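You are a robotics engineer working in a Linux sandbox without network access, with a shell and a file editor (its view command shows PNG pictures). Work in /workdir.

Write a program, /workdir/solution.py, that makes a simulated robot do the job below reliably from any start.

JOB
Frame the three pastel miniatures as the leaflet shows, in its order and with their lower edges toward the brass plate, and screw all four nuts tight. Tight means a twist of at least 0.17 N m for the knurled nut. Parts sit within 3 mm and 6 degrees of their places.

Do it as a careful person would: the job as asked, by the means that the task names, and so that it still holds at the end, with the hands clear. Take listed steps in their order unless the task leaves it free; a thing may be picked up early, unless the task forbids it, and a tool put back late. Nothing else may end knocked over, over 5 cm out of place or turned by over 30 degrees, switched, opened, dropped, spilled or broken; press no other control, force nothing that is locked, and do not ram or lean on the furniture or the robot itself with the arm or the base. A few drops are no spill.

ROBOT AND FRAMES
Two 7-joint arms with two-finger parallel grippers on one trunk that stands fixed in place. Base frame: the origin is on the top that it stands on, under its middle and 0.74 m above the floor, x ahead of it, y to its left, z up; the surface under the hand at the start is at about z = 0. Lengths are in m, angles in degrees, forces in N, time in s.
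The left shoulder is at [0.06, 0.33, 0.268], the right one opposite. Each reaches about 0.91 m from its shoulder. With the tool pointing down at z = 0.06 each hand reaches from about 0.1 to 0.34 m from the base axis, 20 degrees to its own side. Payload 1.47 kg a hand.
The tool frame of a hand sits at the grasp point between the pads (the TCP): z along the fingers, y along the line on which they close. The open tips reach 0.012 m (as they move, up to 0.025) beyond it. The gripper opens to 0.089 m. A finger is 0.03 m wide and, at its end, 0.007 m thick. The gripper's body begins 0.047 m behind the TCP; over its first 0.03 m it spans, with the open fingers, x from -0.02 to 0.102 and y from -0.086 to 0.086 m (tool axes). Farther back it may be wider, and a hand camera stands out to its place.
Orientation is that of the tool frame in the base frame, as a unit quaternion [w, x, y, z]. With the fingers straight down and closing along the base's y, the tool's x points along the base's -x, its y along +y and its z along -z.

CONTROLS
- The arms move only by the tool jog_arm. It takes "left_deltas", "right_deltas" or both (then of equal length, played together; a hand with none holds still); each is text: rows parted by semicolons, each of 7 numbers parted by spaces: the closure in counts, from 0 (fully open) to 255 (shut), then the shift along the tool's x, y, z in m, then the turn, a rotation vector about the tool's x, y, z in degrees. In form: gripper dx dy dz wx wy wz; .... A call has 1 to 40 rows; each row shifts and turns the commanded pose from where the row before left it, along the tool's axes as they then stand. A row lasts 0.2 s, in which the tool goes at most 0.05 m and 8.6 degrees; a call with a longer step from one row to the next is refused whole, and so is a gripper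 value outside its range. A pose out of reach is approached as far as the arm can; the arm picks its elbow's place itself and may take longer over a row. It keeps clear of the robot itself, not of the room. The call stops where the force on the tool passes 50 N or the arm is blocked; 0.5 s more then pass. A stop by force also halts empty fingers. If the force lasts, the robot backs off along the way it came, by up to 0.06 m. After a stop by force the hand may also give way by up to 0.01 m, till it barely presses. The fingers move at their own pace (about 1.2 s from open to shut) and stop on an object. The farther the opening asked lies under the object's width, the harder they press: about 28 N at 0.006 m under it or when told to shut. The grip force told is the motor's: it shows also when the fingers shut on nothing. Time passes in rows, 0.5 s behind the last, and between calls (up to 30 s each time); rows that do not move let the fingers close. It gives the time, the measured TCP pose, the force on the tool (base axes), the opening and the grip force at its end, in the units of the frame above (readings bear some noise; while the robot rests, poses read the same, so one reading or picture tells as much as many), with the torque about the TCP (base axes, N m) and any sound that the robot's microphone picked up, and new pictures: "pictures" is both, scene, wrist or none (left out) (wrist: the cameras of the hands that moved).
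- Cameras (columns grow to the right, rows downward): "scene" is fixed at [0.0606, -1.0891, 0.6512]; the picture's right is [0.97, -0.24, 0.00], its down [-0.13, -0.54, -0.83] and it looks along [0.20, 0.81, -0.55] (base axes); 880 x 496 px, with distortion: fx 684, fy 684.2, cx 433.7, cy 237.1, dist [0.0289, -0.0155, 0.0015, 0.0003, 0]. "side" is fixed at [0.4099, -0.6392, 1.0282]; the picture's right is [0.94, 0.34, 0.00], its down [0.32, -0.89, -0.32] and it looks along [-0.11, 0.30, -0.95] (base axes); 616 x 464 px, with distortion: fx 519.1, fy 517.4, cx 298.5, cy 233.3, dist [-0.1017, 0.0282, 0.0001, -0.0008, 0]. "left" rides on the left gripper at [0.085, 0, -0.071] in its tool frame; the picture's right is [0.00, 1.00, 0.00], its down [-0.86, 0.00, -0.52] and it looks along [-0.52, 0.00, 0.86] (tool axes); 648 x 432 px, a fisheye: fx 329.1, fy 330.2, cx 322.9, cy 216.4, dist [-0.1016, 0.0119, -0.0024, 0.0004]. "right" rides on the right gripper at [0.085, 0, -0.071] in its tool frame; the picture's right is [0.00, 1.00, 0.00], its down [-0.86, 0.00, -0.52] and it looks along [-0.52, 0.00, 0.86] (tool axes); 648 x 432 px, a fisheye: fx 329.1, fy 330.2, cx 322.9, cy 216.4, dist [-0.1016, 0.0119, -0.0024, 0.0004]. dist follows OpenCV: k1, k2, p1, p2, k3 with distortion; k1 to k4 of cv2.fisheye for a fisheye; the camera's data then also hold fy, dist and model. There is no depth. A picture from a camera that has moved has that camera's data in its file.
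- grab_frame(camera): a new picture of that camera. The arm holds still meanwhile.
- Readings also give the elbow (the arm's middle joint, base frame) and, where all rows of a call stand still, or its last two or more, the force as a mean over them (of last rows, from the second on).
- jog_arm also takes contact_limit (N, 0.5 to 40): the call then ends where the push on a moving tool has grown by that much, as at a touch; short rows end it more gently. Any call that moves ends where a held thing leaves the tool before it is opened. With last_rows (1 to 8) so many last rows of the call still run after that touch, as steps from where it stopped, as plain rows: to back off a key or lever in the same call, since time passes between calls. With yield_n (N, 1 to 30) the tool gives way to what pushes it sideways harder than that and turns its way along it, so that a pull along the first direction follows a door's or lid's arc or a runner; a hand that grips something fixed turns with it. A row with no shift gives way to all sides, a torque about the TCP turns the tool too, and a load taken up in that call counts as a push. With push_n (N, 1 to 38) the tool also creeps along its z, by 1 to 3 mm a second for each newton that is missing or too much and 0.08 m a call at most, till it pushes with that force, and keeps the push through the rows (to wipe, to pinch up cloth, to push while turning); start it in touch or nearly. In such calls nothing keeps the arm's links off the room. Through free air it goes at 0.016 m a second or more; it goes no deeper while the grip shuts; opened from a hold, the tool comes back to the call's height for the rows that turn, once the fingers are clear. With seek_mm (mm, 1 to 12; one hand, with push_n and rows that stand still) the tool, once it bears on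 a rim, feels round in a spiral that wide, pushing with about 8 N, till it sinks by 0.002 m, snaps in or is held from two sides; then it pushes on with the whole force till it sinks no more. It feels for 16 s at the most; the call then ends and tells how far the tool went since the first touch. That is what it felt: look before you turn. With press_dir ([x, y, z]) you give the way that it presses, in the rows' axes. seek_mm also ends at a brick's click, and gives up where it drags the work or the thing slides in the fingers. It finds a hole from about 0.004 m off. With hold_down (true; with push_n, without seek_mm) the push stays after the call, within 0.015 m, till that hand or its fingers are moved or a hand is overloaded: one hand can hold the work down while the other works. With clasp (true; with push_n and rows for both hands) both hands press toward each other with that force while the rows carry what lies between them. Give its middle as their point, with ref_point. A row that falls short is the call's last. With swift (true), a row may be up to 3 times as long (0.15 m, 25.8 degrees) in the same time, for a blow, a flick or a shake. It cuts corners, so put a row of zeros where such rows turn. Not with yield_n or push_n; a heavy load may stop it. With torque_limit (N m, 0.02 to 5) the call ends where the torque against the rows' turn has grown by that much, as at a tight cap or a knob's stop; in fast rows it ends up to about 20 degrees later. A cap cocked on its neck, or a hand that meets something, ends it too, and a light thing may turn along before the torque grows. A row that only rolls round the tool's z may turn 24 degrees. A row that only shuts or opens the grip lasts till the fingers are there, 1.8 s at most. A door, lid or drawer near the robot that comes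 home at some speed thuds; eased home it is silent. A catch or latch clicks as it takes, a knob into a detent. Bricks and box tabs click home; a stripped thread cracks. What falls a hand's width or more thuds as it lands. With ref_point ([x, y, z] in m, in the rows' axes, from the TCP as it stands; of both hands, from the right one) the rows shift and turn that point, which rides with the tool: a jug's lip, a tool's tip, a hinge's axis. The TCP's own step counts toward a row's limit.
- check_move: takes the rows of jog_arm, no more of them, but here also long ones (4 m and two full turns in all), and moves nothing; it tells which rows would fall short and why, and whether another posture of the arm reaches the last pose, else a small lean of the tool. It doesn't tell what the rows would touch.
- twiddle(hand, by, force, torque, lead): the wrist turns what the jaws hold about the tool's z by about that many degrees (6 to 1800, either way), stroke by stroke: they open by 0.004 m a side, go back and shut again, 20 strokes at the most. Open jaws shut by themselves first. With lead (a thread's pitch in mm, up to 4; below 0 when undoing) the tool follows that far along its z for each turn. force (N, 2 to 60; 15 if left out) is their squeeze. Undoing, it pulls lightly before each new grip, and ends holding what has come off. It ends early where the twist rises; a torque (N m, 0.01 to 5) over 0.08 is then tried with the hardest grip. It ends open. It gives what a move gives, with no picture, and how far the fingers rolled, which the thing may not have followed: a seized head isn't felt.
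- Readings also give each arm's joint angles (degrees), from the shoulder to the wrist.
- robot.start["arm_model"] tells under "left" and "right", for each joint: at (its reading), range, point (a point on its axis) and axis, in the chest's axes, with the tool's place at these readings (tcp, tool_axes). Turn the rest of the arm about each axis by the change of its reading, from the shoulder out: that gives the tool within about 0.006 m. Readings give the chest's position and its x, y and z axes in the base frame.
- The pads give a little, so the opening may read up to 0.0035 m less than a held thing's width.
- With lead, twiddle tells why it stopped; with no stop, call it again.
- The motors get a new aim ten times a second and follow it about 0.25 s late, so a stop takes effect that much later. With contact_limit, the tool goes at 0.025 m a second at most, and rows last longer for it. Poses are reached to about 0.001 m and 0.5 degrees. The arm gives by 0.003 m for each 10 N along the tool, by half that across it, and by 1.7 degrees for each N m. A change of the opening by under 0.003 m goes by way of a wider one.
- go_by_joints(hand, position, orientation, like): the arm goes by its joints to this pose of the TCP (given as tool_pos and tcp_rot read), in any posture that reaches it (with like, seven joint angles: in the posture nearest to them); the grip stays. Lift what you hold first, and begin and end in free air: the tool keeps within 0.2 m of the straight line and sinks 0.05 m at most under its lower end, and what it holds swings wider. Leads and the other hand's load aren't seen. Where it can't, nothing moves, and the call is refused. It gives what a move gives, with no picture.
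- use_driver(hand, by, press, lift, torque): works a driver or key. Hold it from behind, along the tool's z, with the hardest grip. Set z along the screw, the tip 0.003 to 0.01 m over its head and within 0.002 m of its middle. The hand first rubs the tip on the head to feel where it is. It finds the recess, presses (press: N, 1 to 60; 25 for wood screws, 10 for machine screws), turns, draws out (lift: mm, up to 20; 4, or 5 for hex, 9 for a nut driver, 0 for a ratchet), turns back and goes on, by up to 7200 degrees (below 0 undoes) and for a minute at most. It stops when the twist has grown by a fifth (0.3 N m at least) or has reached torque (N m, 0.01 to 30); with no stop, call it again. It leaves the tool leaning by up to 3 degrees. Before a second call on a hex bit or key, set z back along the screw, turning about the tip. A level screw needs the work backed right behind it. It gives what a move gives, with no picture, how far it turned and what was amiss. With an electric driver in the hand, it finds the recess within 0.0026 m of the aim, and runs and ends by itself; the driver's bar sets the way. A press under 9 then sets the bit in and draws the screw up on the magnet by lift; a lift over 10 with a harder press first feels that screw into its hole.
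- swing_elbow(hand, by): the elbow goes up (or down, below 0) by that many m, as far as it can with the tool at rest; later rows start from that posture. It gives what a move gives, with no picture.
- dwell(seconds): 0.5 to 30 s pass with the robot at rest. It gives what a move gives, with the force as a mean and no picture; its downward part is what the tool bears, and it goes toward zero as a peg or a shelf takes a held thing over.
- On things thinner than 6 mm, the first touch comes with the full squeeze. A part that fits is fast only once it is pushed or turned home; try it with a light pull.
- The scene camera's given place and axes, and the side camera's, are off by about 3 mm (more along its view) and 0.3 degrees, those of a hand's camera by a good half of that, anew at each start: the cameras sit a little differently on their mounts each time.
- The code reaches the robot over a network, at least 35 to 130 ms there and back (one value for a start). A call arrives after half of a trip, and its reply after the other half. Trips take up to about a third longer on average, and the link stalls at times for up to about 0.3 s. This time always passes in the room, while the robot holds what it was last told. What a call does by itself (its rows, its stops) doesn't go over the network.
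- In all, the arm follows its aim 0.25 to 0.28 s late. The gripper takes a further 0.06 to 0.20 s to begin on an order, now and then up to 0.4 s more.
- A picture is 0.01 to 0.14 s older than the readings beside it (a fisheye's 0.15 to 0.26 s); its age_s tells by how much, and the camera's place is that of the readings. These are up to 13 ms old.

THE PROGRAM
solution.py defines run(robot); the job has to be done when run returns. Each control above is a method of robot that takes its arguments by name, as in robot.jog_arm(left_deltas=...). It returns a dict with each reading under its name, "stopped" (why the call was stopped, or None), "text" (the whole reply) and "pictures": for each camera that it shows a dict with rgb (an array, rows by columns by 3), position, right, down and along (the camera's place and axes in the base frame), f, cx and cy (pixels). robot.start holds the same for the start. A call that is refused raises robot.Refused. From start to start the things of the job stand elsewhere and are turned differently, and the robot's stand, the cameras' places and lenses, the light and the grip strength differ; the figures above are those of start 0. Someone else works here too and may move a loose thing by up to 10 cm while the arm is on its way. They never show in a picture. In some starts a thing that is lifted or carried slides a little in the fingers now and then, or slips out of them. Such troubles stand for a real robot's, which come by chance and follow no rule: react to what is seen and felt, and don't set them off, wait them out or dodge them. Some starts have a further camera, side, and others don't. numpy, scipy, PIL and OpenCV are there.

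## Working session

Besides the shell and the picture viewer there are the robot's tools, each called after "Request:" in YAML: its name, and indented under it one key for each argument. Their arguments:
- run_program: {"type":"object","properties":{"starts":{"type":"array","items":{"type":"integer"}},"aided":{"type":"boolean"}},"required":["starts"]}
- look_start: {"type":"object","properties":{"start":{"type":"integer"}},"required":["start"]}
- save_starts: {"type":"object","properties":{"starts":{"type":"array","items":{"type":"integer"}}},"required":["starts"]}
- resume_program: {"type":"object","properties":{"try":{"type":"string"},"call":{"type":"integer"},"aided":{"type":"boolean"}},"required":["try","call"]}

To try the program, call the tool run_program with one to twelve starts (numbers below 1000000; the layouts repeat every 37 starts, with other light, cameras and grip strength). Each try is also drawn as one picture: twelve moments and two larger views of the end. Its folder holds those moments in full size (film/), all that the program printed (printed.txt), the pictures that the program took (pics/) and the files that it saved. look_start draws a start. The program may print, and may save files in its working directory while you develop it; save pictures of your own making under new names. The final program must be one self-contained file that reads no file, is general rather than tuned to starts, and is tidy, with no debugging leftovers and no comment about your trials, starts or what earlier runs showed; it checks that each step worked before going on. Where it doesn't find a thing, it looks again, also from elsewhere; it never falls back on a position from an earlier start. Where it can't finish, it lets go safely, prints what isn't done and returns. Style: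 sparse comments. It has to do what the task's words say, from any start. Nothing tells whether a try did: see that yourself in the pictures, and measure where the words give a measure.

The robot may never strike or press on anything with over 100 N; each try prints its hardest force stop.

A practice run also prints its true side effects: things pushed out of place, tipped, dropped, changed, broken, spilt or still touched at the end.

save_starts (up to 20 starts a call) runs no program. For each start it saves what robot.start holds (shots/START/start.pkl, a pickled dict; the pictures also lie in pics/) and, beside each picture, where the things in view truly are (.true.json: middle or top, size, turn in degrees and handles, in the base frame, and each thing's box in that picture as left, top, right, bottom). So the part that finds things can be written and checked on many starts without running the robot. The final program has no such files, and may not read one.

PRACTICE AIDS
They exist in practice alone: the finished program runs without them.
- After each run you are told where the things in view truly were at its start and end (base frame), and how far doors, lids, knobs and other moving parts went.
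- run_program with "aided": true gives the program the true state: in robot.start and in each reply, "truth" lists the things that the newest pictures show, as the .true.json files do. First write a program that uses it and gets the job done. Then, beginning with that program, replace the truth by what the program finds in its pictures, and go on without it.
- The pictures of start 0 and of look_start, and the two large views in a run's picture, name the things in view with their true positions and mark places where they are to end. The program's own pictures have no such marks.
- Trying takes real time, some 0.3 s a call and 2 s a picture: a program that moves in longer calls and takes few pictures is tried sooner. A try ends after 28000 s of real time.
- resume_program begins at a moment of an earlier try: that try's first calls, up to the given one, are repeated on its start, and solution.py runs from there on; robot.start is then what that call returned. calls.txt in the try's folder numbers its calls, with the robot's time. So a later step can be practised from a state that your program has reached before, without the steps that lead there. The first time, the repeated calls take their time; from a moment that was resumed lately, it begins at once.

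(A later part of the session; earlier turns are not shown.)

```bash
cd /workdir; cat dev/p9_job.py
```

```text
# ---------------------------------------------------------------- the pane

class EdgeGrip:
    """Holds the pane by its near edge, one finger under it, skewed so that the wrist keeps clear of the robot.

    The lower finger's deeper side crosses that edge at x, with its tip in by depth."""
    WIDE, SHUT = 0.056, SIZE["pane"][2]

    def __init__(self, skew, side, x, depth):
        self.skew, self.side, self.x, self.depth = skew, side, x, depth
        ahead = rot(Z, -skew) @ Y
        self.R = from_axes(np.cross(-side * Z, ahead), -side * Z, ahead)
        self.T = self.tool(np.eye(4), 0, self.SHUT, depth)

    @classmethod
    def planned(cls, skew, shift):
        side, slant = np.sign(skew), np.radians(skew)
        return cls(skew, side, shift - side * 0.015 / np.cos(slant), 0.021 + 0.015 * abs(np.tan(slant)))

    def as_held(self, hold):
        tool = inv(hold)
        tip = apply(tool, [-0.015, 0, reach(self.SHUT)])
        depth = (tip[1] + SIZE["pane"][1] / 2) / tool[1, 2]
        return EdgeGrip(90 - heading(tool[:3, 2]), self.side, tip[0] - depth * tool[0, 2], depth)

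    def tool(self, pane, dip, opening, depth):
        edge = pose([self.x, -SIZE["pane"][1] / 2, -self.SHUT], rot(np.cross(Z, self.R[:, 2]), dip) @ self.R)
        return pane @ edge @ pose([0.015, -self.side * opening / 2, depth - reach(opening)])

    def path(self, pane, hinge, keys):
        """Tool poses and openings through keys of the pane's tilt, the fingers' dip, opening and depth."""
        keys = np.array(keys, float)
        steps = [np.linspace(a, b, 2 + int(np.max(np.abs(b - a) / [1.5, 2, 0.004, 0.002])))[1:]
                 for a, b in zip(keys, keys[1:])]
        return [(self.tool(tipped(pane, hinge, tilt), dip, opening, depth), opening)
                for tilt, dip, opening, depth in np.vstack([keys[:1], *steps])]

    def lift(self, pane):
        return self.path(pane, 0.035, [(0, 26, self.WIDE, self.depth), (5, 17, self.WIDE, self.depth),
                                       (15, 0, self.WIDE, self.depth), (15, 0, 0.012, self.depth)])

    def taking(self, pane):
        outside, lift = self.tool(pane, 26, self.WIDE, -0.012), self.lift(pane)
        return [raised(outside, 0.04), outside, lift[0][0], lift[-1][0], raised(lift[-1][0], 0.08)]

    def putting(self, seat):
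        down = self.lowering(seat)
        return [over_studs(seat, 0.06) @ self.T, down[0][0], down[-1][0], backed(down[-1][0], 0.04)]

    def sweep(self, pane, seat):
        """The room that the hand needs low down: at the rests and, with some to spare, at the frame."""
        down = self.lowering(seat)[::2] + [(self.putting(seat)[-1], self.WIDE)]
        return np.vstack([placed(T, hand_balls(self.WIDE)) for T in self.taking(pane)[1:3]]
                         + [placed(T, hand_balls(opening)) + [0, 0, 0, 0.003] for T, opening in down])

    def lowering(self, seat):
        return self.path(seat, 0.058, [(TILT, 0, self.SHUT, self.depth), (TILT, 6, 0.016, self.depth),
                                       (TILT - 0.5, 14, 0.036, self.depth - 0.004), (8, 20, 0.052, 0.016),
                                       (0, 27, 0.052, 0.009)])


TILT = 12
PANE_SEAT = pose([0, 0, SIZE["bar"][2] + SIZE["pane"][2]])


def tipped(pane, hinge, tilt):
    """The pane with its near edge raised about a line on its underside."""
    return pane @ turned_about([0, hinge, -SIZE["pane"][2]], X, -tilt)


def over_studs(seat, height):
    """The tipped pane with its far holes straight over their studs."""
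    T, hole = tipped(seat, 0.058, TILT), [0, STUDS[1, 1], -SIZE["pane"][2] / 2]
    return shifted(T, (apply(seat, hole) - apply(T, hole)) * [1, 1, 0] + height * Z)


class Framer(Handler):
    pane_home = None

    def in_the_way(self, balls):
        return [p for p in self.loose() if room_to_boxes(balls, [p.box()]) < 0.004]

    def pane_way(self, hand, grip, T):
        """The poses on which the hand can carry the pane, which lies at T, to the studs, and a mark for their room."""
        space, wide = self.space(hand, self.pane, *self.loose(), alone=True), hand_balls(grip.WIDE)
        take, put = grip.taking(T), grip.putting(self.frame @ PANE_SEAT)
        first = space.posture(take, wide) if min(space.tool_room(at, wide) for at in take[1:3]) > 0.002 else None
        found = first is not None and space.carry(space.follow(first, take)[-1], take[-1], put,
                                                  loaded_shape("pane", grip.SHUT, inv(grip.T)))
        if not found:
            return None, 0
        path, last = found
        links = np.vstack([hand.chain.balls(q)[1] for q in space.follow(last, put)])
        crowding = max(0, 0.04 - room_to_balls(links, self.other(hand).chain.hub))
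        return path, (min(space.ease(first, take), space.ease(last, put), 0.025) - 0.3 * crowding - 0.0005 * len(path)
                      - 0.012 * len(self.in_the_way(grip.sweep(T, self.frame @ PANE_SEAT))))

    def pane_plans(self):
        """Hand, grip, the pane as it faces them and the way, the roomiest first; the nearer hand had better watch."""
        plans = []
        for shift in (0, 0.012, -0.012, 0.025, -0.025, 0.006, -0.006, 0.018, -0.018):
            for hand, turn, skew in itertools.product(self.hands, (0, 180), (10, 20, 28, 35, -10, -20, -28, -35)):
                grip, T = EdgeGrip.planned(skew, shift), self.pane.T @ pose(R=rot(Z, turn))
                path, mark = self.pane_way(hand, grip, T)
                mark -= abs(skew) / 9000 + abs(shift) / 20 + 0.003 * (hand is self.main)
                plans += [(mark, hand, grip, T, path)] if path else []
            plans.sort(key=lambda plan: -plan[0])
            while plans and plans[0][0] > 0.008:
                yield plans.pop(0)[1:]
        yield from (plan[1:] for plan in plans)

    def reach_for_pane(self):
        """Brings a hand before the pane, for a grip that the robot can keep all the way, if possible with ease."""
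        seat = self.frame @ PANE_SEAT
        for spare in (0.006, 0):
            for hand, grip, T, path in self.pane_plans():
                self.kept_free, take = grip.sweep(T, seat), grip.taking(T)
                if self.in_the_way(self.kept_free):
                    raise Trouble("a loose part has to be moved out of the hand's way")
                self.park(self.other(hand))
                hand.open(grip.WIDE)
                put = grip.putting(seat @ pose([0, -spare, -spare / 2]))
                if self.go(hand, *take) and hand.reaches(take[1:] + path + put[1:3]):
                    return hand, grip, T
        raise Trouble("no hand can take the pane to the frame")

    def measure_pane(self):
        pane, views = self.pane, []
        for point in apply(pane.T, [[0, 0, 0], [0.08, 0, 0], [-0.08, 0, 0]]):
            hand = self.by_reach(point)[0]
            self.park(self.other(hand))
            views += filter(None, [self.look_at(hand, point, 0.2)])
        self.notice(views, pane.middle, 0.22)
        if not self.find_pane(views) and not self.find_pane(self.look_round(pane.middle)):
            raise Trouble("the pane is not to be seen")

    def slide_pane(self, to):
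        """Pushes the pane along its rests till its middle lies this far from theirs."""
        x, now, _ = apply(inv(self.stand), self.pane.middle)
        side = np.sign(now - to)
        for hand, yaw in itertools.product(self.by_reach(self.pane.middle), (0, 180)) if abs(now - to) > 0.008 else ():
            start, end = (self.stand @ pose([x, y + 0.068 * side, reach(0.002) - 0.009], downward(yaw))
                          for y in (now + 0.012 * side, to))
            self.park(self.other(hand))
            hand.open(0.002)
            roomy = self.space(hand).tool_room(start, hand.shape()) > 0.002
            if roomy and self.go(hand, raised(start, 0.04), start, end):
                if hand.feel(start, 4) or hand.feel(end, 6):
                    raise Trouble("the pane does not slide on its rests")
                hand.move(between(end, start, 0.3), raised(start, 0.05), step=0.01)
                self.pane.T = shifted(self.pane.T, (to - now) * self.stand[:3, 1])
                return self.measure_pane()

    def take_pane(self):
        pane = self.pane
        self.look_round(apply(self.frame, -0.11 * Y))
        self.measure_pane()
        self.slide_pane(0)
        hand, grip, self.pane_home = self.reach_for_pane()
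        _, outside, under, _, top = grip.taking(self.pane_home)
        hand.move(raised(outside, -0.003))
        if hand.feel(raised(under, -0.003), 4) > 0.002:
            raise Trouble("the finger met something on its way under the pane")
        hand.follow(grip.lift(self.pane_home))
        hand.open(0, rows=3)
        if not hand.holds:
            raise Trouble("the fingers did not close on the pane")
        hand.load, hand.hold, hand.grip, pane.T = pane, inv(grip.T) @ pose([0, 0.008, 0]), grip, None
        hand.move(top, step=0.012)
        return hand

    def fit_pane(self, views, guess):
        """Finds the pane by those of its edges that show against plain ground; also how much of its far edge shows."""
        frame = np.vstack([rectangle(0, 0, 0.1312, 0.0612, z)[:, 0] for z in (-0.015, 0)]
                          + [rectangle(0, 0, 0.129, 0.059, SIZE["bar"][2])[:, 0]])
        rim = [point + np.array([[0.008], [-0.008]]) * along + np.array([[[0.003]], [[-0.003]]]) * out
               for point, along, out in BOARD_EDGES]
        solids = [apply(self.frame, frame)] + [apply(self.board, patch.reshape(-1, 3)) for patch in rim]
        views, best = [view.without(solids) for view in views], (guess, 0.0, 0.0)
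        for off in sorted(itertools.product((0, 1, -1), (0, 1, -1, 2, -2), (0, 1, -1)), key=np.linalg.norm):
            start = guess @ pose([0.006 * off[0], 0.006 * off[1], 0], rot(Z, 3 * off[2]))
            T, support = fit(views, start, pane_outline, veiled_inside, [0.01, 0.01, 0.002, 1.5, 1, 5], (12, 6, 3),
                             faint=0.04)
            far = fit(views, T, far_edge_outline, veiled_inside, np.zeros(6), (3,), faint=0.04)[1]
            best = max(best, (T, support, far), key=lambda found: found[1] + found[2] - 25 * gap(found[0], guess)[0])
            if min(best[1:]) > 0.7:
                break
        return best

    def watch_pane(self, hand):
        """The other hand measures the held pane and the frame in the same pictures, from over each far corner.

        Tells whether it finds the pane where it was thought to be."""
        T, watcher, views = hand.pose @ hand.hold, self.other(hand), []
        for side in sorted((1, -1), key=lambda side: np.linalg.norm(apply(T, side * X) - watcher.aim[:3, 3])):
            corner = apply(T, [[0.13 * side, 0.06, 0], [0.13 * side, 0.02, 0], [0.09 * side, 0.06, 0]])
            tries = (self.look_from(watcher, apply(self.frame, [x * side, 0.015, 0.18]), corner)
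                     for x in (0.085, 0.04, 0, -0.04))
            views += itertools.islice(filter(None, tries), 1)
        self.check_frame(views)
        T, support, far = self.fit_pane(views, T)
        if support < 0.45:
            return False
        # A far edge that does not show lies over the frame, so the pane is nearer than it was thought to be.
        before, hand.hold = hand.hold, inv(hand.pose) @ T @ pose([0, -0.006 * (far < 0.25), 0])
        return gap(before, hand.hold)[0] < 0.003

    def hook_pane(self, hand, seat):
        """Lets the far holes down on their studs; tells whether both went on."""
        hand.rest()
        hand.move(over_studs(seat, 0.015) @ inv(hand.hold))
        free = hand.strain()
        for _ in range(4):
            short = hand.feel(over_studs(seat, 0.001) @ inv(hand.hold), 4)
            push = hand.strain() - free
            if push[2] > 2.5 or abs(push[3:] @ seat[:3, 1]) > 0.22:
                return False
            if short < 0.001:
                return True
        return False

    def lay_pane(self, hand):
        pane, grip = hand.load, hand.grip
        self.carry(hand, *grip.putting(self.frame @ PANE_SEAT))
        hand.move(over_studs(self.frame @ PANE_SEAT, 0.028) @ inv(hand.hold), step=0.015)
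        self.watch_pane(hand)
        for aside in (0 * X, 0 * X, -X, X, -Y, Y, -2 * X, 2 * X, -2 * Y, 2 * Y):
            for height in (0.017, 0.021, 0.025):
                hand.move(over_studs(self.frame @ PANE_SEAT, height) @ inv(hand.hold), step=0.015)
                if self.watch_pane(hand):
                    break
            self.try_park(self.other(hand))
            seat = self.frame @ PANE_SEAT @ pose(0.001 * aside)
            if self.hook_pane(hand, seat):
                break
        else:
            raise Trouble("the pane does not go onto the studs")
        hand.load, pane.T = None, seat
        hand.follow(grip.as_held(hand.hold).lowering(seat))
        self.withdraw(hand)

    def mount_pane(self):
        if not self.covers("frame", self.frame, self.pane.middle, 0):
            self.lay_pane(self.take_pane())
        self.park(self.other(self.main))
        if abs(self.touch(self.main, PANE_SEAT[:3, 3], 5)) > 0.0025:
            raise Trouble("the pane does not lie on the bars")
        self.pane.seat, self.kept_free = PANE_SEAT, MAST

    def put_pane_back(self, hand):
        grip = hand.grip.as_held(hand.hold)
        _, outside, _, lifted, top = grip.taking(self.pane_home)
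        self.carry(hand, top, lifted)
        hand.move(lifted, step=0.012)
        hand.load, self.pane.T = None, self.pane_home
        hand.follow(grip.lift(self.pane_home)[::-1] + [(raised(outside, -0.003), grip.WIDE)])

    def withdraw(self, hand):
        """Backs the empty hand out from between the parts, and up."""
        hand.rest()
        if hand.holds:
            hand.open(hand.read("opening") + 0.012, rows=2)
        if hand.pose[2, 3] < 0.1:
            with contextlib.suppress(Trouble):
                hand.move(backed(hand.aim, 0.024), step=0.01)
            hand.move(raised(hand.aim, 0.045), step=0.015)

    def empty_hands(self):
        for hand in self.hands:
            with contextlib.suppress(Trouble):
                if hand.load is self.pane:
                    hand.move(raised(hand.aim, max(0.001, 0.1 - hand.aim[2, 3])), step=0.012)
                    self.try_park(self.other(hand))
                    self.put_pane_back(hand)
                elif hand.load:
                    hand.move(self.above(hand.load, hand.aim @ hand.hold) @ inv(hand.hold), step=0.012)
                    self.lay_down(hand)
            with contextlib.suppress(Trouble):
                if hand.load:
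                    hand.feel(raised(hand.aim, -0.12), 3)
                    self.let_go(hand, 0.012)
                self.withdraw(hand)

    def mount(self, part):
        if part is self.pane:
            return self.mount_pane()
        for seat in self.seats(part) if part.kind == "nut" and tilt_of(part.T) < 15 else ():
            if part.seat is None and np.linalg.norm((part.middle - seat[:3, 3])[:2]) < 0.003:
                self.start_nut(part, inv(self.frame) @ seat)
        if part.seat is not None:
            return self.retighten(part)
        if self.pane.seat is None and self.covers("pane", self.pane.T, part.middle, 0.03) and not any(self.picks(part)):
            self.slide_pane(-0.025 * np.sign(apply(inv(self.stand), part.middle)[1]))
        hand, direct = self.take(part)
        if not direct or part.name != self.undone()[0]:
            self.lay_down(hand)
            self.recover(part)
        elif part.kind == "nut":
            self.screw_on(hand)
        else:
            self.insert(hand)

    def recover(self, part):
        """Frees the hands, forgets the part and looks for it afresh."""
        self.empty_hands()
        if part in self.loose():
            self.parts.remove(part)
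            with contextlib.suppress(Trouble):
                self.look_round(part.middle)

    def undone(self):
        """The names of the parts that are not yet in place, in the leaflet's order."""
        done = collections.Counter(p.name for p in self.seated() if p.kind != "nut" or p.tight)
        return [name for name, count in NEEDED.items() for _ in range(count - done[name])]

    def next_part(self, name):
        if name == "pane":
            return next(iter(self.in_the_way(self.kept_free)), self.pane)
        return next((p for p in self.seated() if p.kind == "nut" and not p.tight), None) or self.find(name)

    def assemble(self):
        tries = collections.Counter()
        while self.undone():
            name, left = self.undone()[0], len(self.undone())
            tries[left] += 1
            if tries[left] > 24:
                raise Trouble(f"the {name} could not be put in")
            part = self.next_part(name)
            try:
                self.mount(part)
            except Trouble as trouble:
                print(f"Trying again: {trouble}.")
                self.recover(part)


def run(robot):
    framer = Framer(robot)
    try:
        framer.survey()
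        framer.assemble()
    except Trouble as trouble:
        print(f"Stopped: {trouble}. Not done: {', '.join(framer.undone())}.")
        framer.empty_hands()
    for hand in framer.hands if framer.board is not None else ():
        framer.try_park(hand)
```

```bash
cd /workdir; cat dev/p0_head.py dev/p1_geom.py dev/p2_kin.py dev/p6_hand.py
```

```text
"""Frames three miniatures: sets them into their windows, adds the spacer bars and the pane, tightens the nuts."""
import collections
import contextlib
import copy
import itertools

import cv2
import numpy as np
from scipy.spatial import ConvexHull
from scipy.spatial.transform import Rotation

X, Y, Z = np.eye(3)

# Lengths in m, angles in degrees. A part's origin is the middle of its top face, with x across it and y
# toward its upper edge. The frame's origin is on its mat: x along the windows, y away from the brass plate.
SIZE = {"miniature": (0.054, 0.076, 0.011), "bar": (0.018, 0.116, 0.013), "edgewise bar": (0.013, 0.116, 0.018),
        "nut": (0.025, 0.025, 0.016), "pane": (0.26, 0.12, 0.004), "frame": (0.26, 0.12, 0.015)}
ORDER = ("sunset", "birch", "moonlight")
NEEDED = {**dict.fromkeys(ORDER, 1), "bar": 2, "pane": 1, "nut": 4}
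BOARD_TOP, MAT_TOP, REST_TOP, STUD_TOP = 0.010, 0.025, 0.038, 0.050
WINDOW_X, WINDOW_Y, WINDOW_HALF, WINDOW_DEPTH = (-0.072, 0.0, 0.072), 0.004, (0.029, 0.040), 0.003
STUDS = np.array([[-0.119, -0.045], [0.119, 0.045], [0.119, -0.045], [-0.119, 0.045]])
BOARD_MIDDLE, BOARD_HALF = np.array([0, -0.055]), np.array([0.38, 0.15])
PANE_STAND = (-0.275, -0.055)
OPEN = 0.0889
THREAD_PITCH, THREAD_TURNS, TWIST = 0.001, 6, 0.24


class Trouble(Exception):
    """A step did not go as planned; whoever catches it looks again."""


# ---------------------------------------------------------------- geometry

def unit(v):
    v = np.asarray(v, float)
    return v / np.maximum(np.linalg.norm(v, axis=-1, keepdims=True), 1e-12)


def rot(axis, degrees):
    return cv2.Rodrigues(unit(axis) * np.radians(degrees))[0]


def rotvec(R):
    return Rotation.from_matrix(R).as_rotvec()


def from_axes(x, y, z):
    return Rotation.from_matrix(np.c_[x, y, z]).as_matrix()


def pose(p=(0, 0, 0), R=None):
    T = np.eye(4)
    T[:3, 3] = p
    if R is not None:
        T[:3, :3] = R
    return T


def inv(T):
    return pose(-T[:3, :3].T @ T[:3, 3], T[:3, :3].T)


def apply(T, points):
    return np.asarray(points, float) @ T[:3, :3].T + T[:3, 3]


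def twist(x):
    return pose(x[:3], cv2.Rodrigues(np.array(x[3:6], float))[0])


def shifted(T, d):
    return pose(d) @ T


def raised(T, height):
    return shifted(T, height * Z)


def turned_about(point, axis, degrees):
    return pose(point, rot(axis, degrees)) @ pose(-np.asarray(point, float))


def heading(v):
    return np.degrees(np.arctan2(v[1], v[0]))


def wrapped(degrees):
    return (degrees + 180) % 360 - 180


def tilt_of(T):
    return np.degrees(np.arccos(np.clip(T[2, 2], -1, 1)))


def level(T, z):
    return pose([T[0, 3], T[1, 3], z], rot(Z, heading(T[:3, 0])))


def gap(A, B):
    return np.linalg.norm(A[:3, 3] - B[:3, 3]), np.degrees(np.linalg.norm(rotvec(A[:3, :3].T @ B[:3, :3])))


def between(A, B, share):
    turn = rotvec(A[:3, :3].T @ B[:3, :3])
    return pose(A[:3, 3] + share * (B[:3, 3] - A[:3, 3]), A[:3, :3] @ cv2.Rodrigues(share * turn)[0])


def downward(yaw):
    """Tool pointing down with its camera toward the given heading."""
    return rot(Z, yaw) @ np.diag([1.0, -1.0, -1.0])


def sheet(T, half_x, half_y, step):
    """Grid of points on the xy plane of T: the first index runs along x, the second along y."""
    x, y = (np.arange(-round(h / step), round(h / step) + 1) * step for h in (half_x, half_y))
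    return apply(T, np.stack(np.broadcast_arrays(x[:, None], y[None, :], 0.0), -1))


def capsule(a, b, radius, n):
    """Balls, as rows of x, y, z, radius, from a to b."""
    return np.c_[np.linspace(a, b, n), np.full(n, radius)]


def placed(T, balls):
    return np.c_[apply(T, balls[:, :3]), balls[:, 3]]


def box(T, size):
    """A box that hangs from the top face at T."""
    half = np.array(size) / 2
    return inv(T @ pose([0, 0, -half[2]])), half


def block(T, low, high):
    low, high = np.array(low, float), np.array(high, float)
    return inv(T @ pose((low + high) / 2)), (high - low) / 2


def in_boxes(points, boxes):
    """The points in each box's own axes, and the boxes' half sizes."""
    back, half = (np.array(column) for column in zip(*boxes))
    return points @ back[:, :3, :3].transpose(0, 2, 1) + back[:, None, :3, 3], half[:, None]


def room_to_boxes(balls, boxes):
    local, half = in_boxes(balls[:, :3], boxes)
    d = np.abs(local) - half
    return (np.linalg.norm(np.maximum(d, 0), axis=2) + np.minimum(d.max(2), 0) - balls[:, 3]).min()


def room_to_balls(a, b):
    squares = (a[:, :3] ** 2).sum(1)[:, None] + (b[:, :3] ** 2).sum(1) - 2 * a[:, :3] @ b[:, :3].T
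    return (np.sqrt(np.maximum(squares, 0)) - a[:, None, 3] - b[:, 3]).min()


def crossings(start, way, half):
    """Where rays enter and leave boxes, in lengths of the way."""
    ends = np.stack([(-half - start) / (way + 1e-12), (half - start) / (way + 1e-12)])
    return ends.min(0).max(2), ends.max(0).min(2)


def behind(eye, points, boxes):
    local, half = in_boxes(np.vstack([eye, points]), boxes)
    enter, leave = crossings(local[:, :1], local[:, 1:] - local[:, :1], half)
    return ((enter < leave) & (enter < 0.995) & (leave > 0)).any(0)


def heights(points, boxes):
    """The height of the topmost box at each point."""
    local, half = in_boxes(np.vstack([0 * Z, Z, points * [1, 1, 0]]), boxes)
    enter, leave = crossings(local[:, 2:], local[:, 1:2] - local[:, :1], half)
    return np.where(enter < leave, leave, 0).max(0)


def settled(foot, middle, half_height, boxes):
    """The pose of a body's middle once its foot, points about the origin, has come to rest on the boxes."""
    up = Z
    for _ in range(2):
        under = middle - half_height * up
        points = under + foot - np.outer(foot @ up, up)
        points[:, 2] = heights(points, boxes)
        if np.ptp(points[:, 2]) < 1e-4:
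            return pose([*middle[:2], points[0, 2] + half_height])
        planes = ConvexHull(np.vstack([points, middle - Z])).equations
        planes = planes[planes[:, 2] > 0.01]
        tops = -(planes[:, :2] @ middle[:2] + planes[:, 3]) / planes[:, 2]
        up = unit(planes[tops.argmin(), :3] * [1, 1, 0] + max(planes[tops.argmin(), 2], 0.7) * Z)
    lean = rot(np.cross(Z, up), np.degrees(np.arccos(min(up[2], 1))))
    return pose([*middle[:2], tops.min() + half_height / up[2]], lean)


# ---------------------------------------------------------------- the robot's shape

class Chain:
    def __init__(self, model, chest):
        self.at = np.radians(model["at"])
        self.low, self.high = (np.radians(model["range"]) + [0.05, -0.05]).T
        self.points = apply(chest, model["point"])
        self.axes = unit(np.array(model["axis"]) @ chest[:3, :3].T)
        self.tool = chest @ pose(model["tcp"], from_axes(*model["tool_axes"]))
        self.cross = np.array([np.cross(np.eye(3), a) for a in self.axes])
        self.square = self.cross @ self.cross
        self.shoulder = self.points[0]
        self.mirror = np.sign(self.axes[0][2])
        self.hub = np.array([[*(self.points[1] + rot(Z, a) @ [0.06, 0, 0]), 0.062] for a in range(0, 360, 20)])

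    def forward(self, q):
        d = (q - self.at)[:, None, None]
        steps = np.tile(np.eye(4), (7, 1, 1))
        steps[:, :3, :3] += np.sin(d) * self.cross + (1 - np.cos(d)) * self.square
        steps[:, :3, 3] = self.points - np.einsum("nij,nj->ni", steps[:, :3, :3], self.points)
        for i in range(1, 7):
            steps[i] = steps[i - 1] @ steps[i]
        points = np.einsum("nij,nj->ni", steps[:, :3, :3], self.points) + steps[:, :3, 3]
        return steps[6] @ self.tool, points, np.einsum("nij,nj->ni", steps[:, :3, :3], self.axes)

    def solve(self, T, seed):
        q, best = np.clip(seed, self.low, self.high), []
        for _ in range(40):
            now, points, axes = self.forward(q)
            e = np.r_[T[:3, 3] - now[:3, 3], 0.3 * cv2.Rodrigues(T[:3, :3] @ now[:3, :3].T)[0].ravel()]
            best.append(np.linalg.norm(e))
            if best[-1] < 3e-4:
                return q
            if len(best) > 6 and best[-1] > 0.85 * best[-6]:
                break
            J = np.vstack([np.cross(axes, now[:3, 3] - points).T, 0.3 * axes.T])
            for _ in range(2):
                step = J.T @ np.linalg.solve(J @ J.T + (1e-5 + 0.02 * best[-1]) * np.eye(6), e)
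                stuck = (q + step < self.low) | (q + step > self.high)
                if not stuck.any():
                    break
                J = J * np.where(stuck, 0.05, 1)
            q = np.clip(q + step / max(1, np.abs(step).max() / 0.5), self.low, self.high)
        return None

    def seeds(self, T):
        """Joint angles to start a search from: the elbow up first, then swung aside."""
        wrist = T[:3, 3] - 0.27 * T[:3, 2] - self.shoulder
        if not 0.15 < np.linalg.norm(wrist) < 0.76:
            return
        ahead, span = heading(wrist), np.hypot(*wrist[:2])
        for elbow, bent in itertools.product((0, 30, -30, 60, -60, 90, -90), (1, -1)):
            q = np.radians([self.mirror * ahead - 0.5 * elbow, np.interp(span, [0.2, 0.45, 0.7], [-5, 15, 60]), elbow,
                            np.interp(span, [0.2, 0.5, 0.7], [165, 125, 70]), 0, 0, 0])
            straight, _, axes = self.forward(q)
            bend = bent * np.cross(axes[5], straight[:3, 2])
            q[4] = np.arctan2(np.cross(axes[4], bend) @ T[:3, 2], bend @ T[:3, 2])
            if abs(q[4]) > 2.1:
                continue
            q[5] = bent * np.arccos(np.clip(straight[:3, 2] @ T[:3, 2], -1, 1))
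            R = self.forward(q)[0][:3, :3].T @ T[:3, :3]
            q[6] = self.mirror * np.arctan2(R[1, 0] - R[0, 1], R[0, 0] + R[1, 1])
            yield q

    def arcs(self, A, B):
        """Runs of tool poses from A to B that swing round the shoulder and turn mainly about the vertical."""
        foot, turn = self.shoulder * [1, 1, 0], Rotation.from_matrix(B[:3, :3] @ A[:3, :3].T).as_quat()
        ends = np.array([[np.hypot(*p[:2]), heading(p), p[2]] for p in (A[:3, 3] - foot, B[:3, 3] - foot)])
        swing = ends[1, 1] - ends[0, 1]
        twisted = wrapped(2 * np.degrees(np.arctan2(turn[2], turn[3])) - swing)
        for (wider, higher), roll in itertools.product(((0, 0), (0, 0.05), (0.08, 0.03), (-0.08, 0.05), (0, 0.12)),
                                                       (twisted, twisted - np.copysign(360, twisted))):
            n = int(max(abs(swing + roll) / 14, abs(roll) / 14, abs(swing) / 6, gap(A, B)[0] / 0.035, 6))
            tipping, run = pose(R=rot(Z, -swing - roll) @ B[:3, :3]), []
            for share in np.arange(1, n) / n:
                bow = min(1, 4 * share, 4 - 4 * share)
                span, bearing, z = ends[0] + share * (ends[1] - ends[0]) + [bow * wider, 0, bow * higher]
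                run.append(pose(foot + rot(Z, bearing) @ [span, 0, z],
                                rot(Z, share * (swing + roll)) @ between(A, tipping, share)[:3, :3]))
            yield run + [B]

    def balls(self, q):
        """The links from the foot to the wrist."""
        T, p, a = self.forward(q)
        up, fore, side = unit(p[2] - p[1]), self.mirror * a[4], self.mirror * a
        wrist = p[6] - T[:3, 2] * (T[:3, 2] @ (p[6] - p[5]))
        bend = p[5] - 0.19 * fore
        ends = np.array([p[0] - 0.26 * Z, p[0], p[1], p[1] + 0.06 * side[1], p[1] + 0.06 * side[1] + 0.07 * up, p[2],
                         p[3], p[3] - 0.07 * side[3], p[3] - 0.07 * side[3], bend, bend, p[5] - 0.045 * side[5],
                         p[5], wrist, wrist, T[:3, 3] - 0.16 * T[:3, 2]])
        link = LINKS[:, 0].astype(int)
        return T, np.c_[ends[2 * link] + LINKS[:, 1:2] * (ends[2 * link + 1] - ends[2 * link]), LINKS[:, 2]]


LINKS = np.array([(link, share, radius) for link, (radius, n) in enumerate(
    [(0.055, 7), (0.062, 2), (0.06, 5), (0.058, 2), (0.055, 4), (0.045, 6), (0.046, 3), (0.043, 3)])
    for share in np.linspace(0, 1, n)])
MAST = np.vstack([capsule([0, 0, 0.1], [-0.155, 0, 0.72], 0.022, 22), [[0.012, 0, 0.01, 0.052], [-0.1, 0, 0.9, 0.15]],
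                  capsule([-0.09, 0, 0.09], [0.06, 0, 0.09], 0.035, 6)])
MOUNT = pose([0.085, 0, -0.071], from_axes([0, 1, 0], [-0.8564, 0, -0.5163], [-0.5163, 0, 0.8564]))


def linkage(opening):
    return np.arcsin((np.clip(opening, 0, OPEN) / 2 - 0.009) / 0.055)


def reach(opening):
    """How far the finger tips stand out beyond the TCP."""
    return 0.055 * np.cos(linkage(opening)) - 0.0298


def hand_balls(opening):
    """Fingers, gripper body and camera in the tool frame."""
    tip, pad, knee = reach(opening), opening / 2, linkage(opening) + 0.452
    half = [capsule([-0.0115, pad + 0.0035, tip - back], [0.0115, pad + 0.0035, tip - back], 0.0035, 5)
            for back in (0.0035, 0.009, 0.015)]
    half.append(capsule([-0.0125, pad + 0.006, tip - 0.001], [0.0125, pad + 0.006, tip - 0.001], 0.001, 3))
    half += [capsule([-0.008, pad + 0.007, tip - back], [0.008, pad + 0.007, tip - back], 0.007, 3)
             for back in (0.024, 0.034)]
    half.append(capsule([-0.008, pad + 0.018, tip - 0.05], [0.008, pad + 0.018, tip - 0.05], 0.011, 2))
    y, z = 0.035 + 0.0503 * np.sin(knee), 0.0503 * np.cos(knee) - 0.0909
    half.append(capsule([-0.01, y, z], [0.01, y, z], 0.0065, 3))
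    half.append(capsule([0, 0.016, -0.1], [0, 0.008, -0.15], 0.037, 3))
    half = np.vstack(half)
    return np.vstack([half, half * [1, -1, 1, 1], capsule([0.089, 0, -0.078], [0.045, 0, -0.14], 0.019, 4),
                      [[0.089, 0.008, -0.075, 0.019], [0.089, -0.008, -0.075, 0.019], [-0.05, 0, -0.15, 0.028]]])


def part_balls(kind):
    w, l, t = SIZE[kind]
    if kind == "nut":
        return np.array([[0.005 * np.cos(a), 0.005 * np.sin(a), -t / 2, t / 2] for a in np.arange(6) * np.pi / 3])
    d = min(w, t)
    x, y, z = (np.linspace(-1, 1, int(np.ceil(s / 0.02)) + 1 if s > d else 1) * (s - d) / 2 for s in (w, l, t))
    return np.array([[a, b, c - t / 2, d / 2] for a in x for b in y for c in z])


# ---------------------------------------------------------------- one arm and its hand

class Hand:
    def __init__(self, robot, side, readings):
        self.robot, self.side, self.readings = robot, side, readings
        self.chain = Chain(robot.start["arm_model"][side],
                           pose(readings["chest position"], np.array(readings["chest axes"]).T))
        self.mount, self.aim, self.asked = MOUNT, self.pose, OPEN
        self.load = self.hold = self.grip = self.waits = None
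        self.parked = False

    def read(self, name):
        return self.readings[f"{self.side}_{name}"]

    @property
    def pose(self):
        w, x, y, z = self.read("tcp_rot")
        return pose(self.read("tool_pos"), Rotation.from_quat([x, y, z, w]).as_matrix())

    @property
    def joints(self):
        return np.radians(self.read("joint angles"))

    @property
    def holds(self):
        return self.read("gripper_force") > 5 and self.read("opening") > self.asked + 0.0015

    def shape(self):
        """The hand and its load in the tool frame."""
        balls = hand_balls(self.read("opening"))
        return np.vstack([balls, placed(self.hold, part_balls(self.load.kind))]) if self.load else balls

    def balls(self, opaque=False):
        shape = hand_balls(self.read("opening")) if opaque and self.load and self.load.kind == "pane" else self.shape()
        return np.vstack([self.chain.balls(self.joints)[1], placed(self.pose, shape)])

    def call(self, control, **arguments):
        try:
            reply = getattr(self.robot, control)(**arguments)
        except self.robot.Refused as refusal:
            raise Trouble(f"{control} was refused: {refusal}")
        self.readings.update(reply)
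        if self.load and not self.holds:
            part, self.load, self.aim = self.load, None, self.pose
            part.T = self.pose @ self.hold
            raise Trouble(f"the {part.name} slipped out of the fingers")
        return reply

    def rest(self):
        """Lets the arm come to rest; where it has missed its aim, the next move makes up for that."""
        self.call("dwell", seconds=0.5)
        distance, angle = gap(self.aim, self.pose)
        if distance > 0.0012 or angle > 0.8:
            self.aim = self.pose

    def arrive(self, goal, reply):
        self.aim = self.pose if reply["stopped"] else goal
        distance, angle = gap(goal, self.pose)
        if distance > 0.004 or angle > 2.5:
            self.rest()
            distance, angle = gap(goal, self.pose)
        if reply["stopped"] or distance > 0.012 or angle > 5:
            raise Trouble(reply["stopped"] or f"the {self.side} hand fell short")

    @staticmethod
    def row(start, goal, opening):
        closure, step = int(np.clip(round((OPEN - opening) / 0.0003496), 0, 255)), inv(start) @ goal
        return f"{closure} " + " ".join(f"{v:.6f}" for v in np.r_[step[:3, 3], np.degrees(rotvec(step[:3, :3]))])

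    def rows(self, start, goal, opening, step):
        distance, angle = gap(start, goal)
        n = int(max(1, np.ceil(distance / step), np.ceil(angle / min(8, 600 * step))))
        poses = [between(start, goal, i / n) for i in range(n + 1)]
        return [self.row(a, b, opening) for a, b in zip(poses, poses[1:])]

    def reaches(self, poses):
        """Whether the robot itself finds all these poses in reach, one after the other."""
        rows = [self.row(a, b, self.asked) for a, b in zip([self.aim] + poses, poses)]
        return "fall short" not in self.call("check_move", **{f"{self.side}_deltas": "; ".join(rows[:40])})["text"]

    def follow(self, path, step=0.02):
        """Goes through pairs of tool pose and opening."""
        rows, start, self.parked = [], self.aim, False
        for goal, opening in path:
            rows += self.rows(start, goal, opening, step)
            start, self.asked = goal, opening
        for i in range(0, len(rows), 40):
            reply = self.call("jog_arm", **{f"{self.side}_deltas": "; ".join(rows[i:i + 40])})
            if reply["stopped"]:
                break
        self.arrive(start, reply)

    def move(self, *poses, step=0.02):
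        self.follow([(T, self.asked) for T in poses], step)

    def feel(self, goal, force, step=0.002):
        """Goes toward the goal until something pushes back; tells how far short of it that was."""
        way, self.parked = goal[:3, 3] - self.aim[:3, 3], False
        rows = self.rows(self.aim, goal, self.asked, max(step, np.linalg.norm(way) / 39))[:40]
        reply = self.call("jog_arm", contact_limit=force, **{f"{self.side}_deltas": "; ".join(rows)})
        if not reply["stopped"]:
            self.arrive(goal, reply)
        short = float(np.clip((goal[:3, 3] - self.pose[:3, 3]) @ unit(way), 1e-6, np.linalg.norm(way)))
        if not reply["stopped"]:
            return short if short > 0.004 else 0.0
        self.aim = between(goal, self.aim, short / np.linalg.norm(way))
        return short

    def press(self, force, rows):
        """Pushes straight down, giving way to all sides, so that a part finds its own way onto a stud."""
        self.call("jog_arm", push_n=force, yield_n=1, press_dir=(-self.aim[2, :3]).tolist(),
                  **{f"{self.side}_deltas": "; ".join(self.rows(self.aim, self.aim, self.asked, 0.02) * rows)})
        self.aim = self.pose

    def strain(self):
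        self.call("dwell", seconds=0.6)
        return np.r_[self.read("ft_force"), self.read("wrist_torque")]

    def open(self, opening, rows=1):
        if self.load and opening > self.asked:
            self.load.T, self.load = self.pose @ self.hold, None
        self.follow([(self.aim, min(opening, OPEN))] * rows)

    def swing(self, q, goal):
        x, y, z, w = Rotation.from_matrix(goal[:3, :3]).as_quat().tolist()
        self.parked = False
        self.arrive(goal, self.call("go_by_joints", hand=self.side, position=goal[:3, 3].tolist(),
                                    orientation=[w, x, y, z], like=np.degrees(q).tolist()))

    def look(self):
        self.rest()
        view = View(self.robot.grab_frame(camera=self.side)["pictures"][self.side], self.pose @ self.mount)
        view.tool = self.pose
        view.blank(placed(self.pose, hand_balls(self.read("opening"))))
        return view


class Space:
    """What one arm has to keep clear of, and how it gets about in between."""

    def __init__(self, hand, balls, boxes):
        self.chain, self.boxes = hand.chain, boxes
        self.balls = np.vstack([MAST, balls])
        self.foot = hand.chain.balls(hand.joints)[1][:7]

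    def tool_room(self, T, shape):
        balls = placed(T, shape)
        return min(room_to_boxes(balls, self.boxes), room_to_balls(balls, np.vstack([self.balls, self.foot])) - 0.01)

    def arm_room(self, q, shape, margin):
        T, links = self.chain.balls(q)
        hand = placed(T, shape)
        return min(room_to_boxes(links[7:], self.boxes) - 0.015, room_to_boxes(hand, self.boxes) - margin,
                   room_to_balls(np.vstack([links[9:], hand]), self.balls) - 0.012,
                   room_to_balls(np.vstack([links[22:], hand]), links[:13]) - 0.012)

    def follow(self, q, poses):
        """The joint angles at each pose, when the arm goes on from q by small moves."""
        run = [q]
        for T in poses:
            run.append(self.chain.solve(T, run[-1]))
            if run[-1] is None or np.abs(run[-1] - run[-2]).max() > 0.8:
                return None
        return run

    def serves(self, q, poses, shape):
        run = self.follow(q, poses)
        return run is not None and all(self.arm_room(later, shape, -1) >= 0 for later in run[1:])

    def postures(self, poses, shape, margin=0.01):
        """Joint angles for the first pose from which the others follow by small moves."""
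        if self.tool_room(poses[0], shape) >= margin:
            for seed in self.chain.seeds(poses[0]):
                q = self.chain.solve(poses[0], seed)
                if q is not None and self.arm_room(q, shape, margin) >= 0 and self.serves(q, poses[1:], shape):
                    yield q

    def posture(self, poses, shape):
        return next(self.postures(poses, shape), None)

    def ease(self, q, poses):
        """The least room on such a run, counting the joints' distance from their stops too."""
        return min(min(self.arm_room(now, hand_balls(OPEN), -1), 0.2 * (now - self.chain.low).min(),
                       0.2 * (self.chain.high - now).min()) for now in self.follow(q, poses))

    def carry(self, q, start, poses, shape):
        """A run of tool poses that takes a load from start to the first pose, and the joint angles at its end."""
        if self.posture(poses, shape) is not None:
            slack = min(0, self.arm_room(q, shape, 0.008) - 0.002)
            for path in self.chain.arcs(start, poses[0]):
                run = self.follow(q, path)
                if (run and self.serves(run[-1], poses[1:], shape)
                        and all(self.arm_room(now, shape, 0.008) >= slack for now in run[1:])):
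                    return path, run[-1]
        return None

    def route(self, start, end, shape):
        """Joint angles to go through, each leg a straight and nearly level run of the joints."""
        slack = min(0, self.arm_room(start, shape, 0.008) - 0.002)

        def clear(a, b):
            n = int(np.abs(b - a).max() / 0.05) + 2
            return all(self.arm_room(a + (b - a) * s, shape, 0.008) >= slack
                       for s in sorted(np.arange(1, n) / n, key=lambda s: abs(s - 0.5)))

        def lifted(q, height):
            above = self.chain.solve(raised(self.chain.forward(q)[0], height), q)
            return q if above is None else above

        def detour(spread):
            return np.clip((start + end) / 2 + random.normal(0, spread, 7), self.chain.low, self.chain.high)

        random = np.random.default_rng(0)
        ways = itertools.chain([[]], ([lifted(start, h), lifted(end, h)] for h in (0.04, 0.1, 0.18)),
                               ([lifted(start, 0.06), detour(0.2 + 0.005 * i), lifted(end, 0.06)] for i in range(120)))
        for way in ways:
            stops = [start, *way, end]
            if all(clear(a, b) for a, b in zip(stops, stops[1:])):
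                return [q for a, b in zip(stops, stops[1:]) for q in self.legs(a, b)]
        return None

    def legs(self, a, b):
        ends = [self.chain.forward(q)[0][:3, 3] for q in (a, b)]
        middle = self.chain.forward((a + b) / 2)[0][:3, 3]
        if (np.linalg.norm(middle - np.mean(ends, 0)) > 0.1 or middle[2] < min(ends[0][2], ends[1][2]) - 0.02):
            return self.legs(a, (a + b) / 2) + self.legs((a + b) / 2, b)
        return [b] if np.abs(b - a).max() > 1e-6 else []
```

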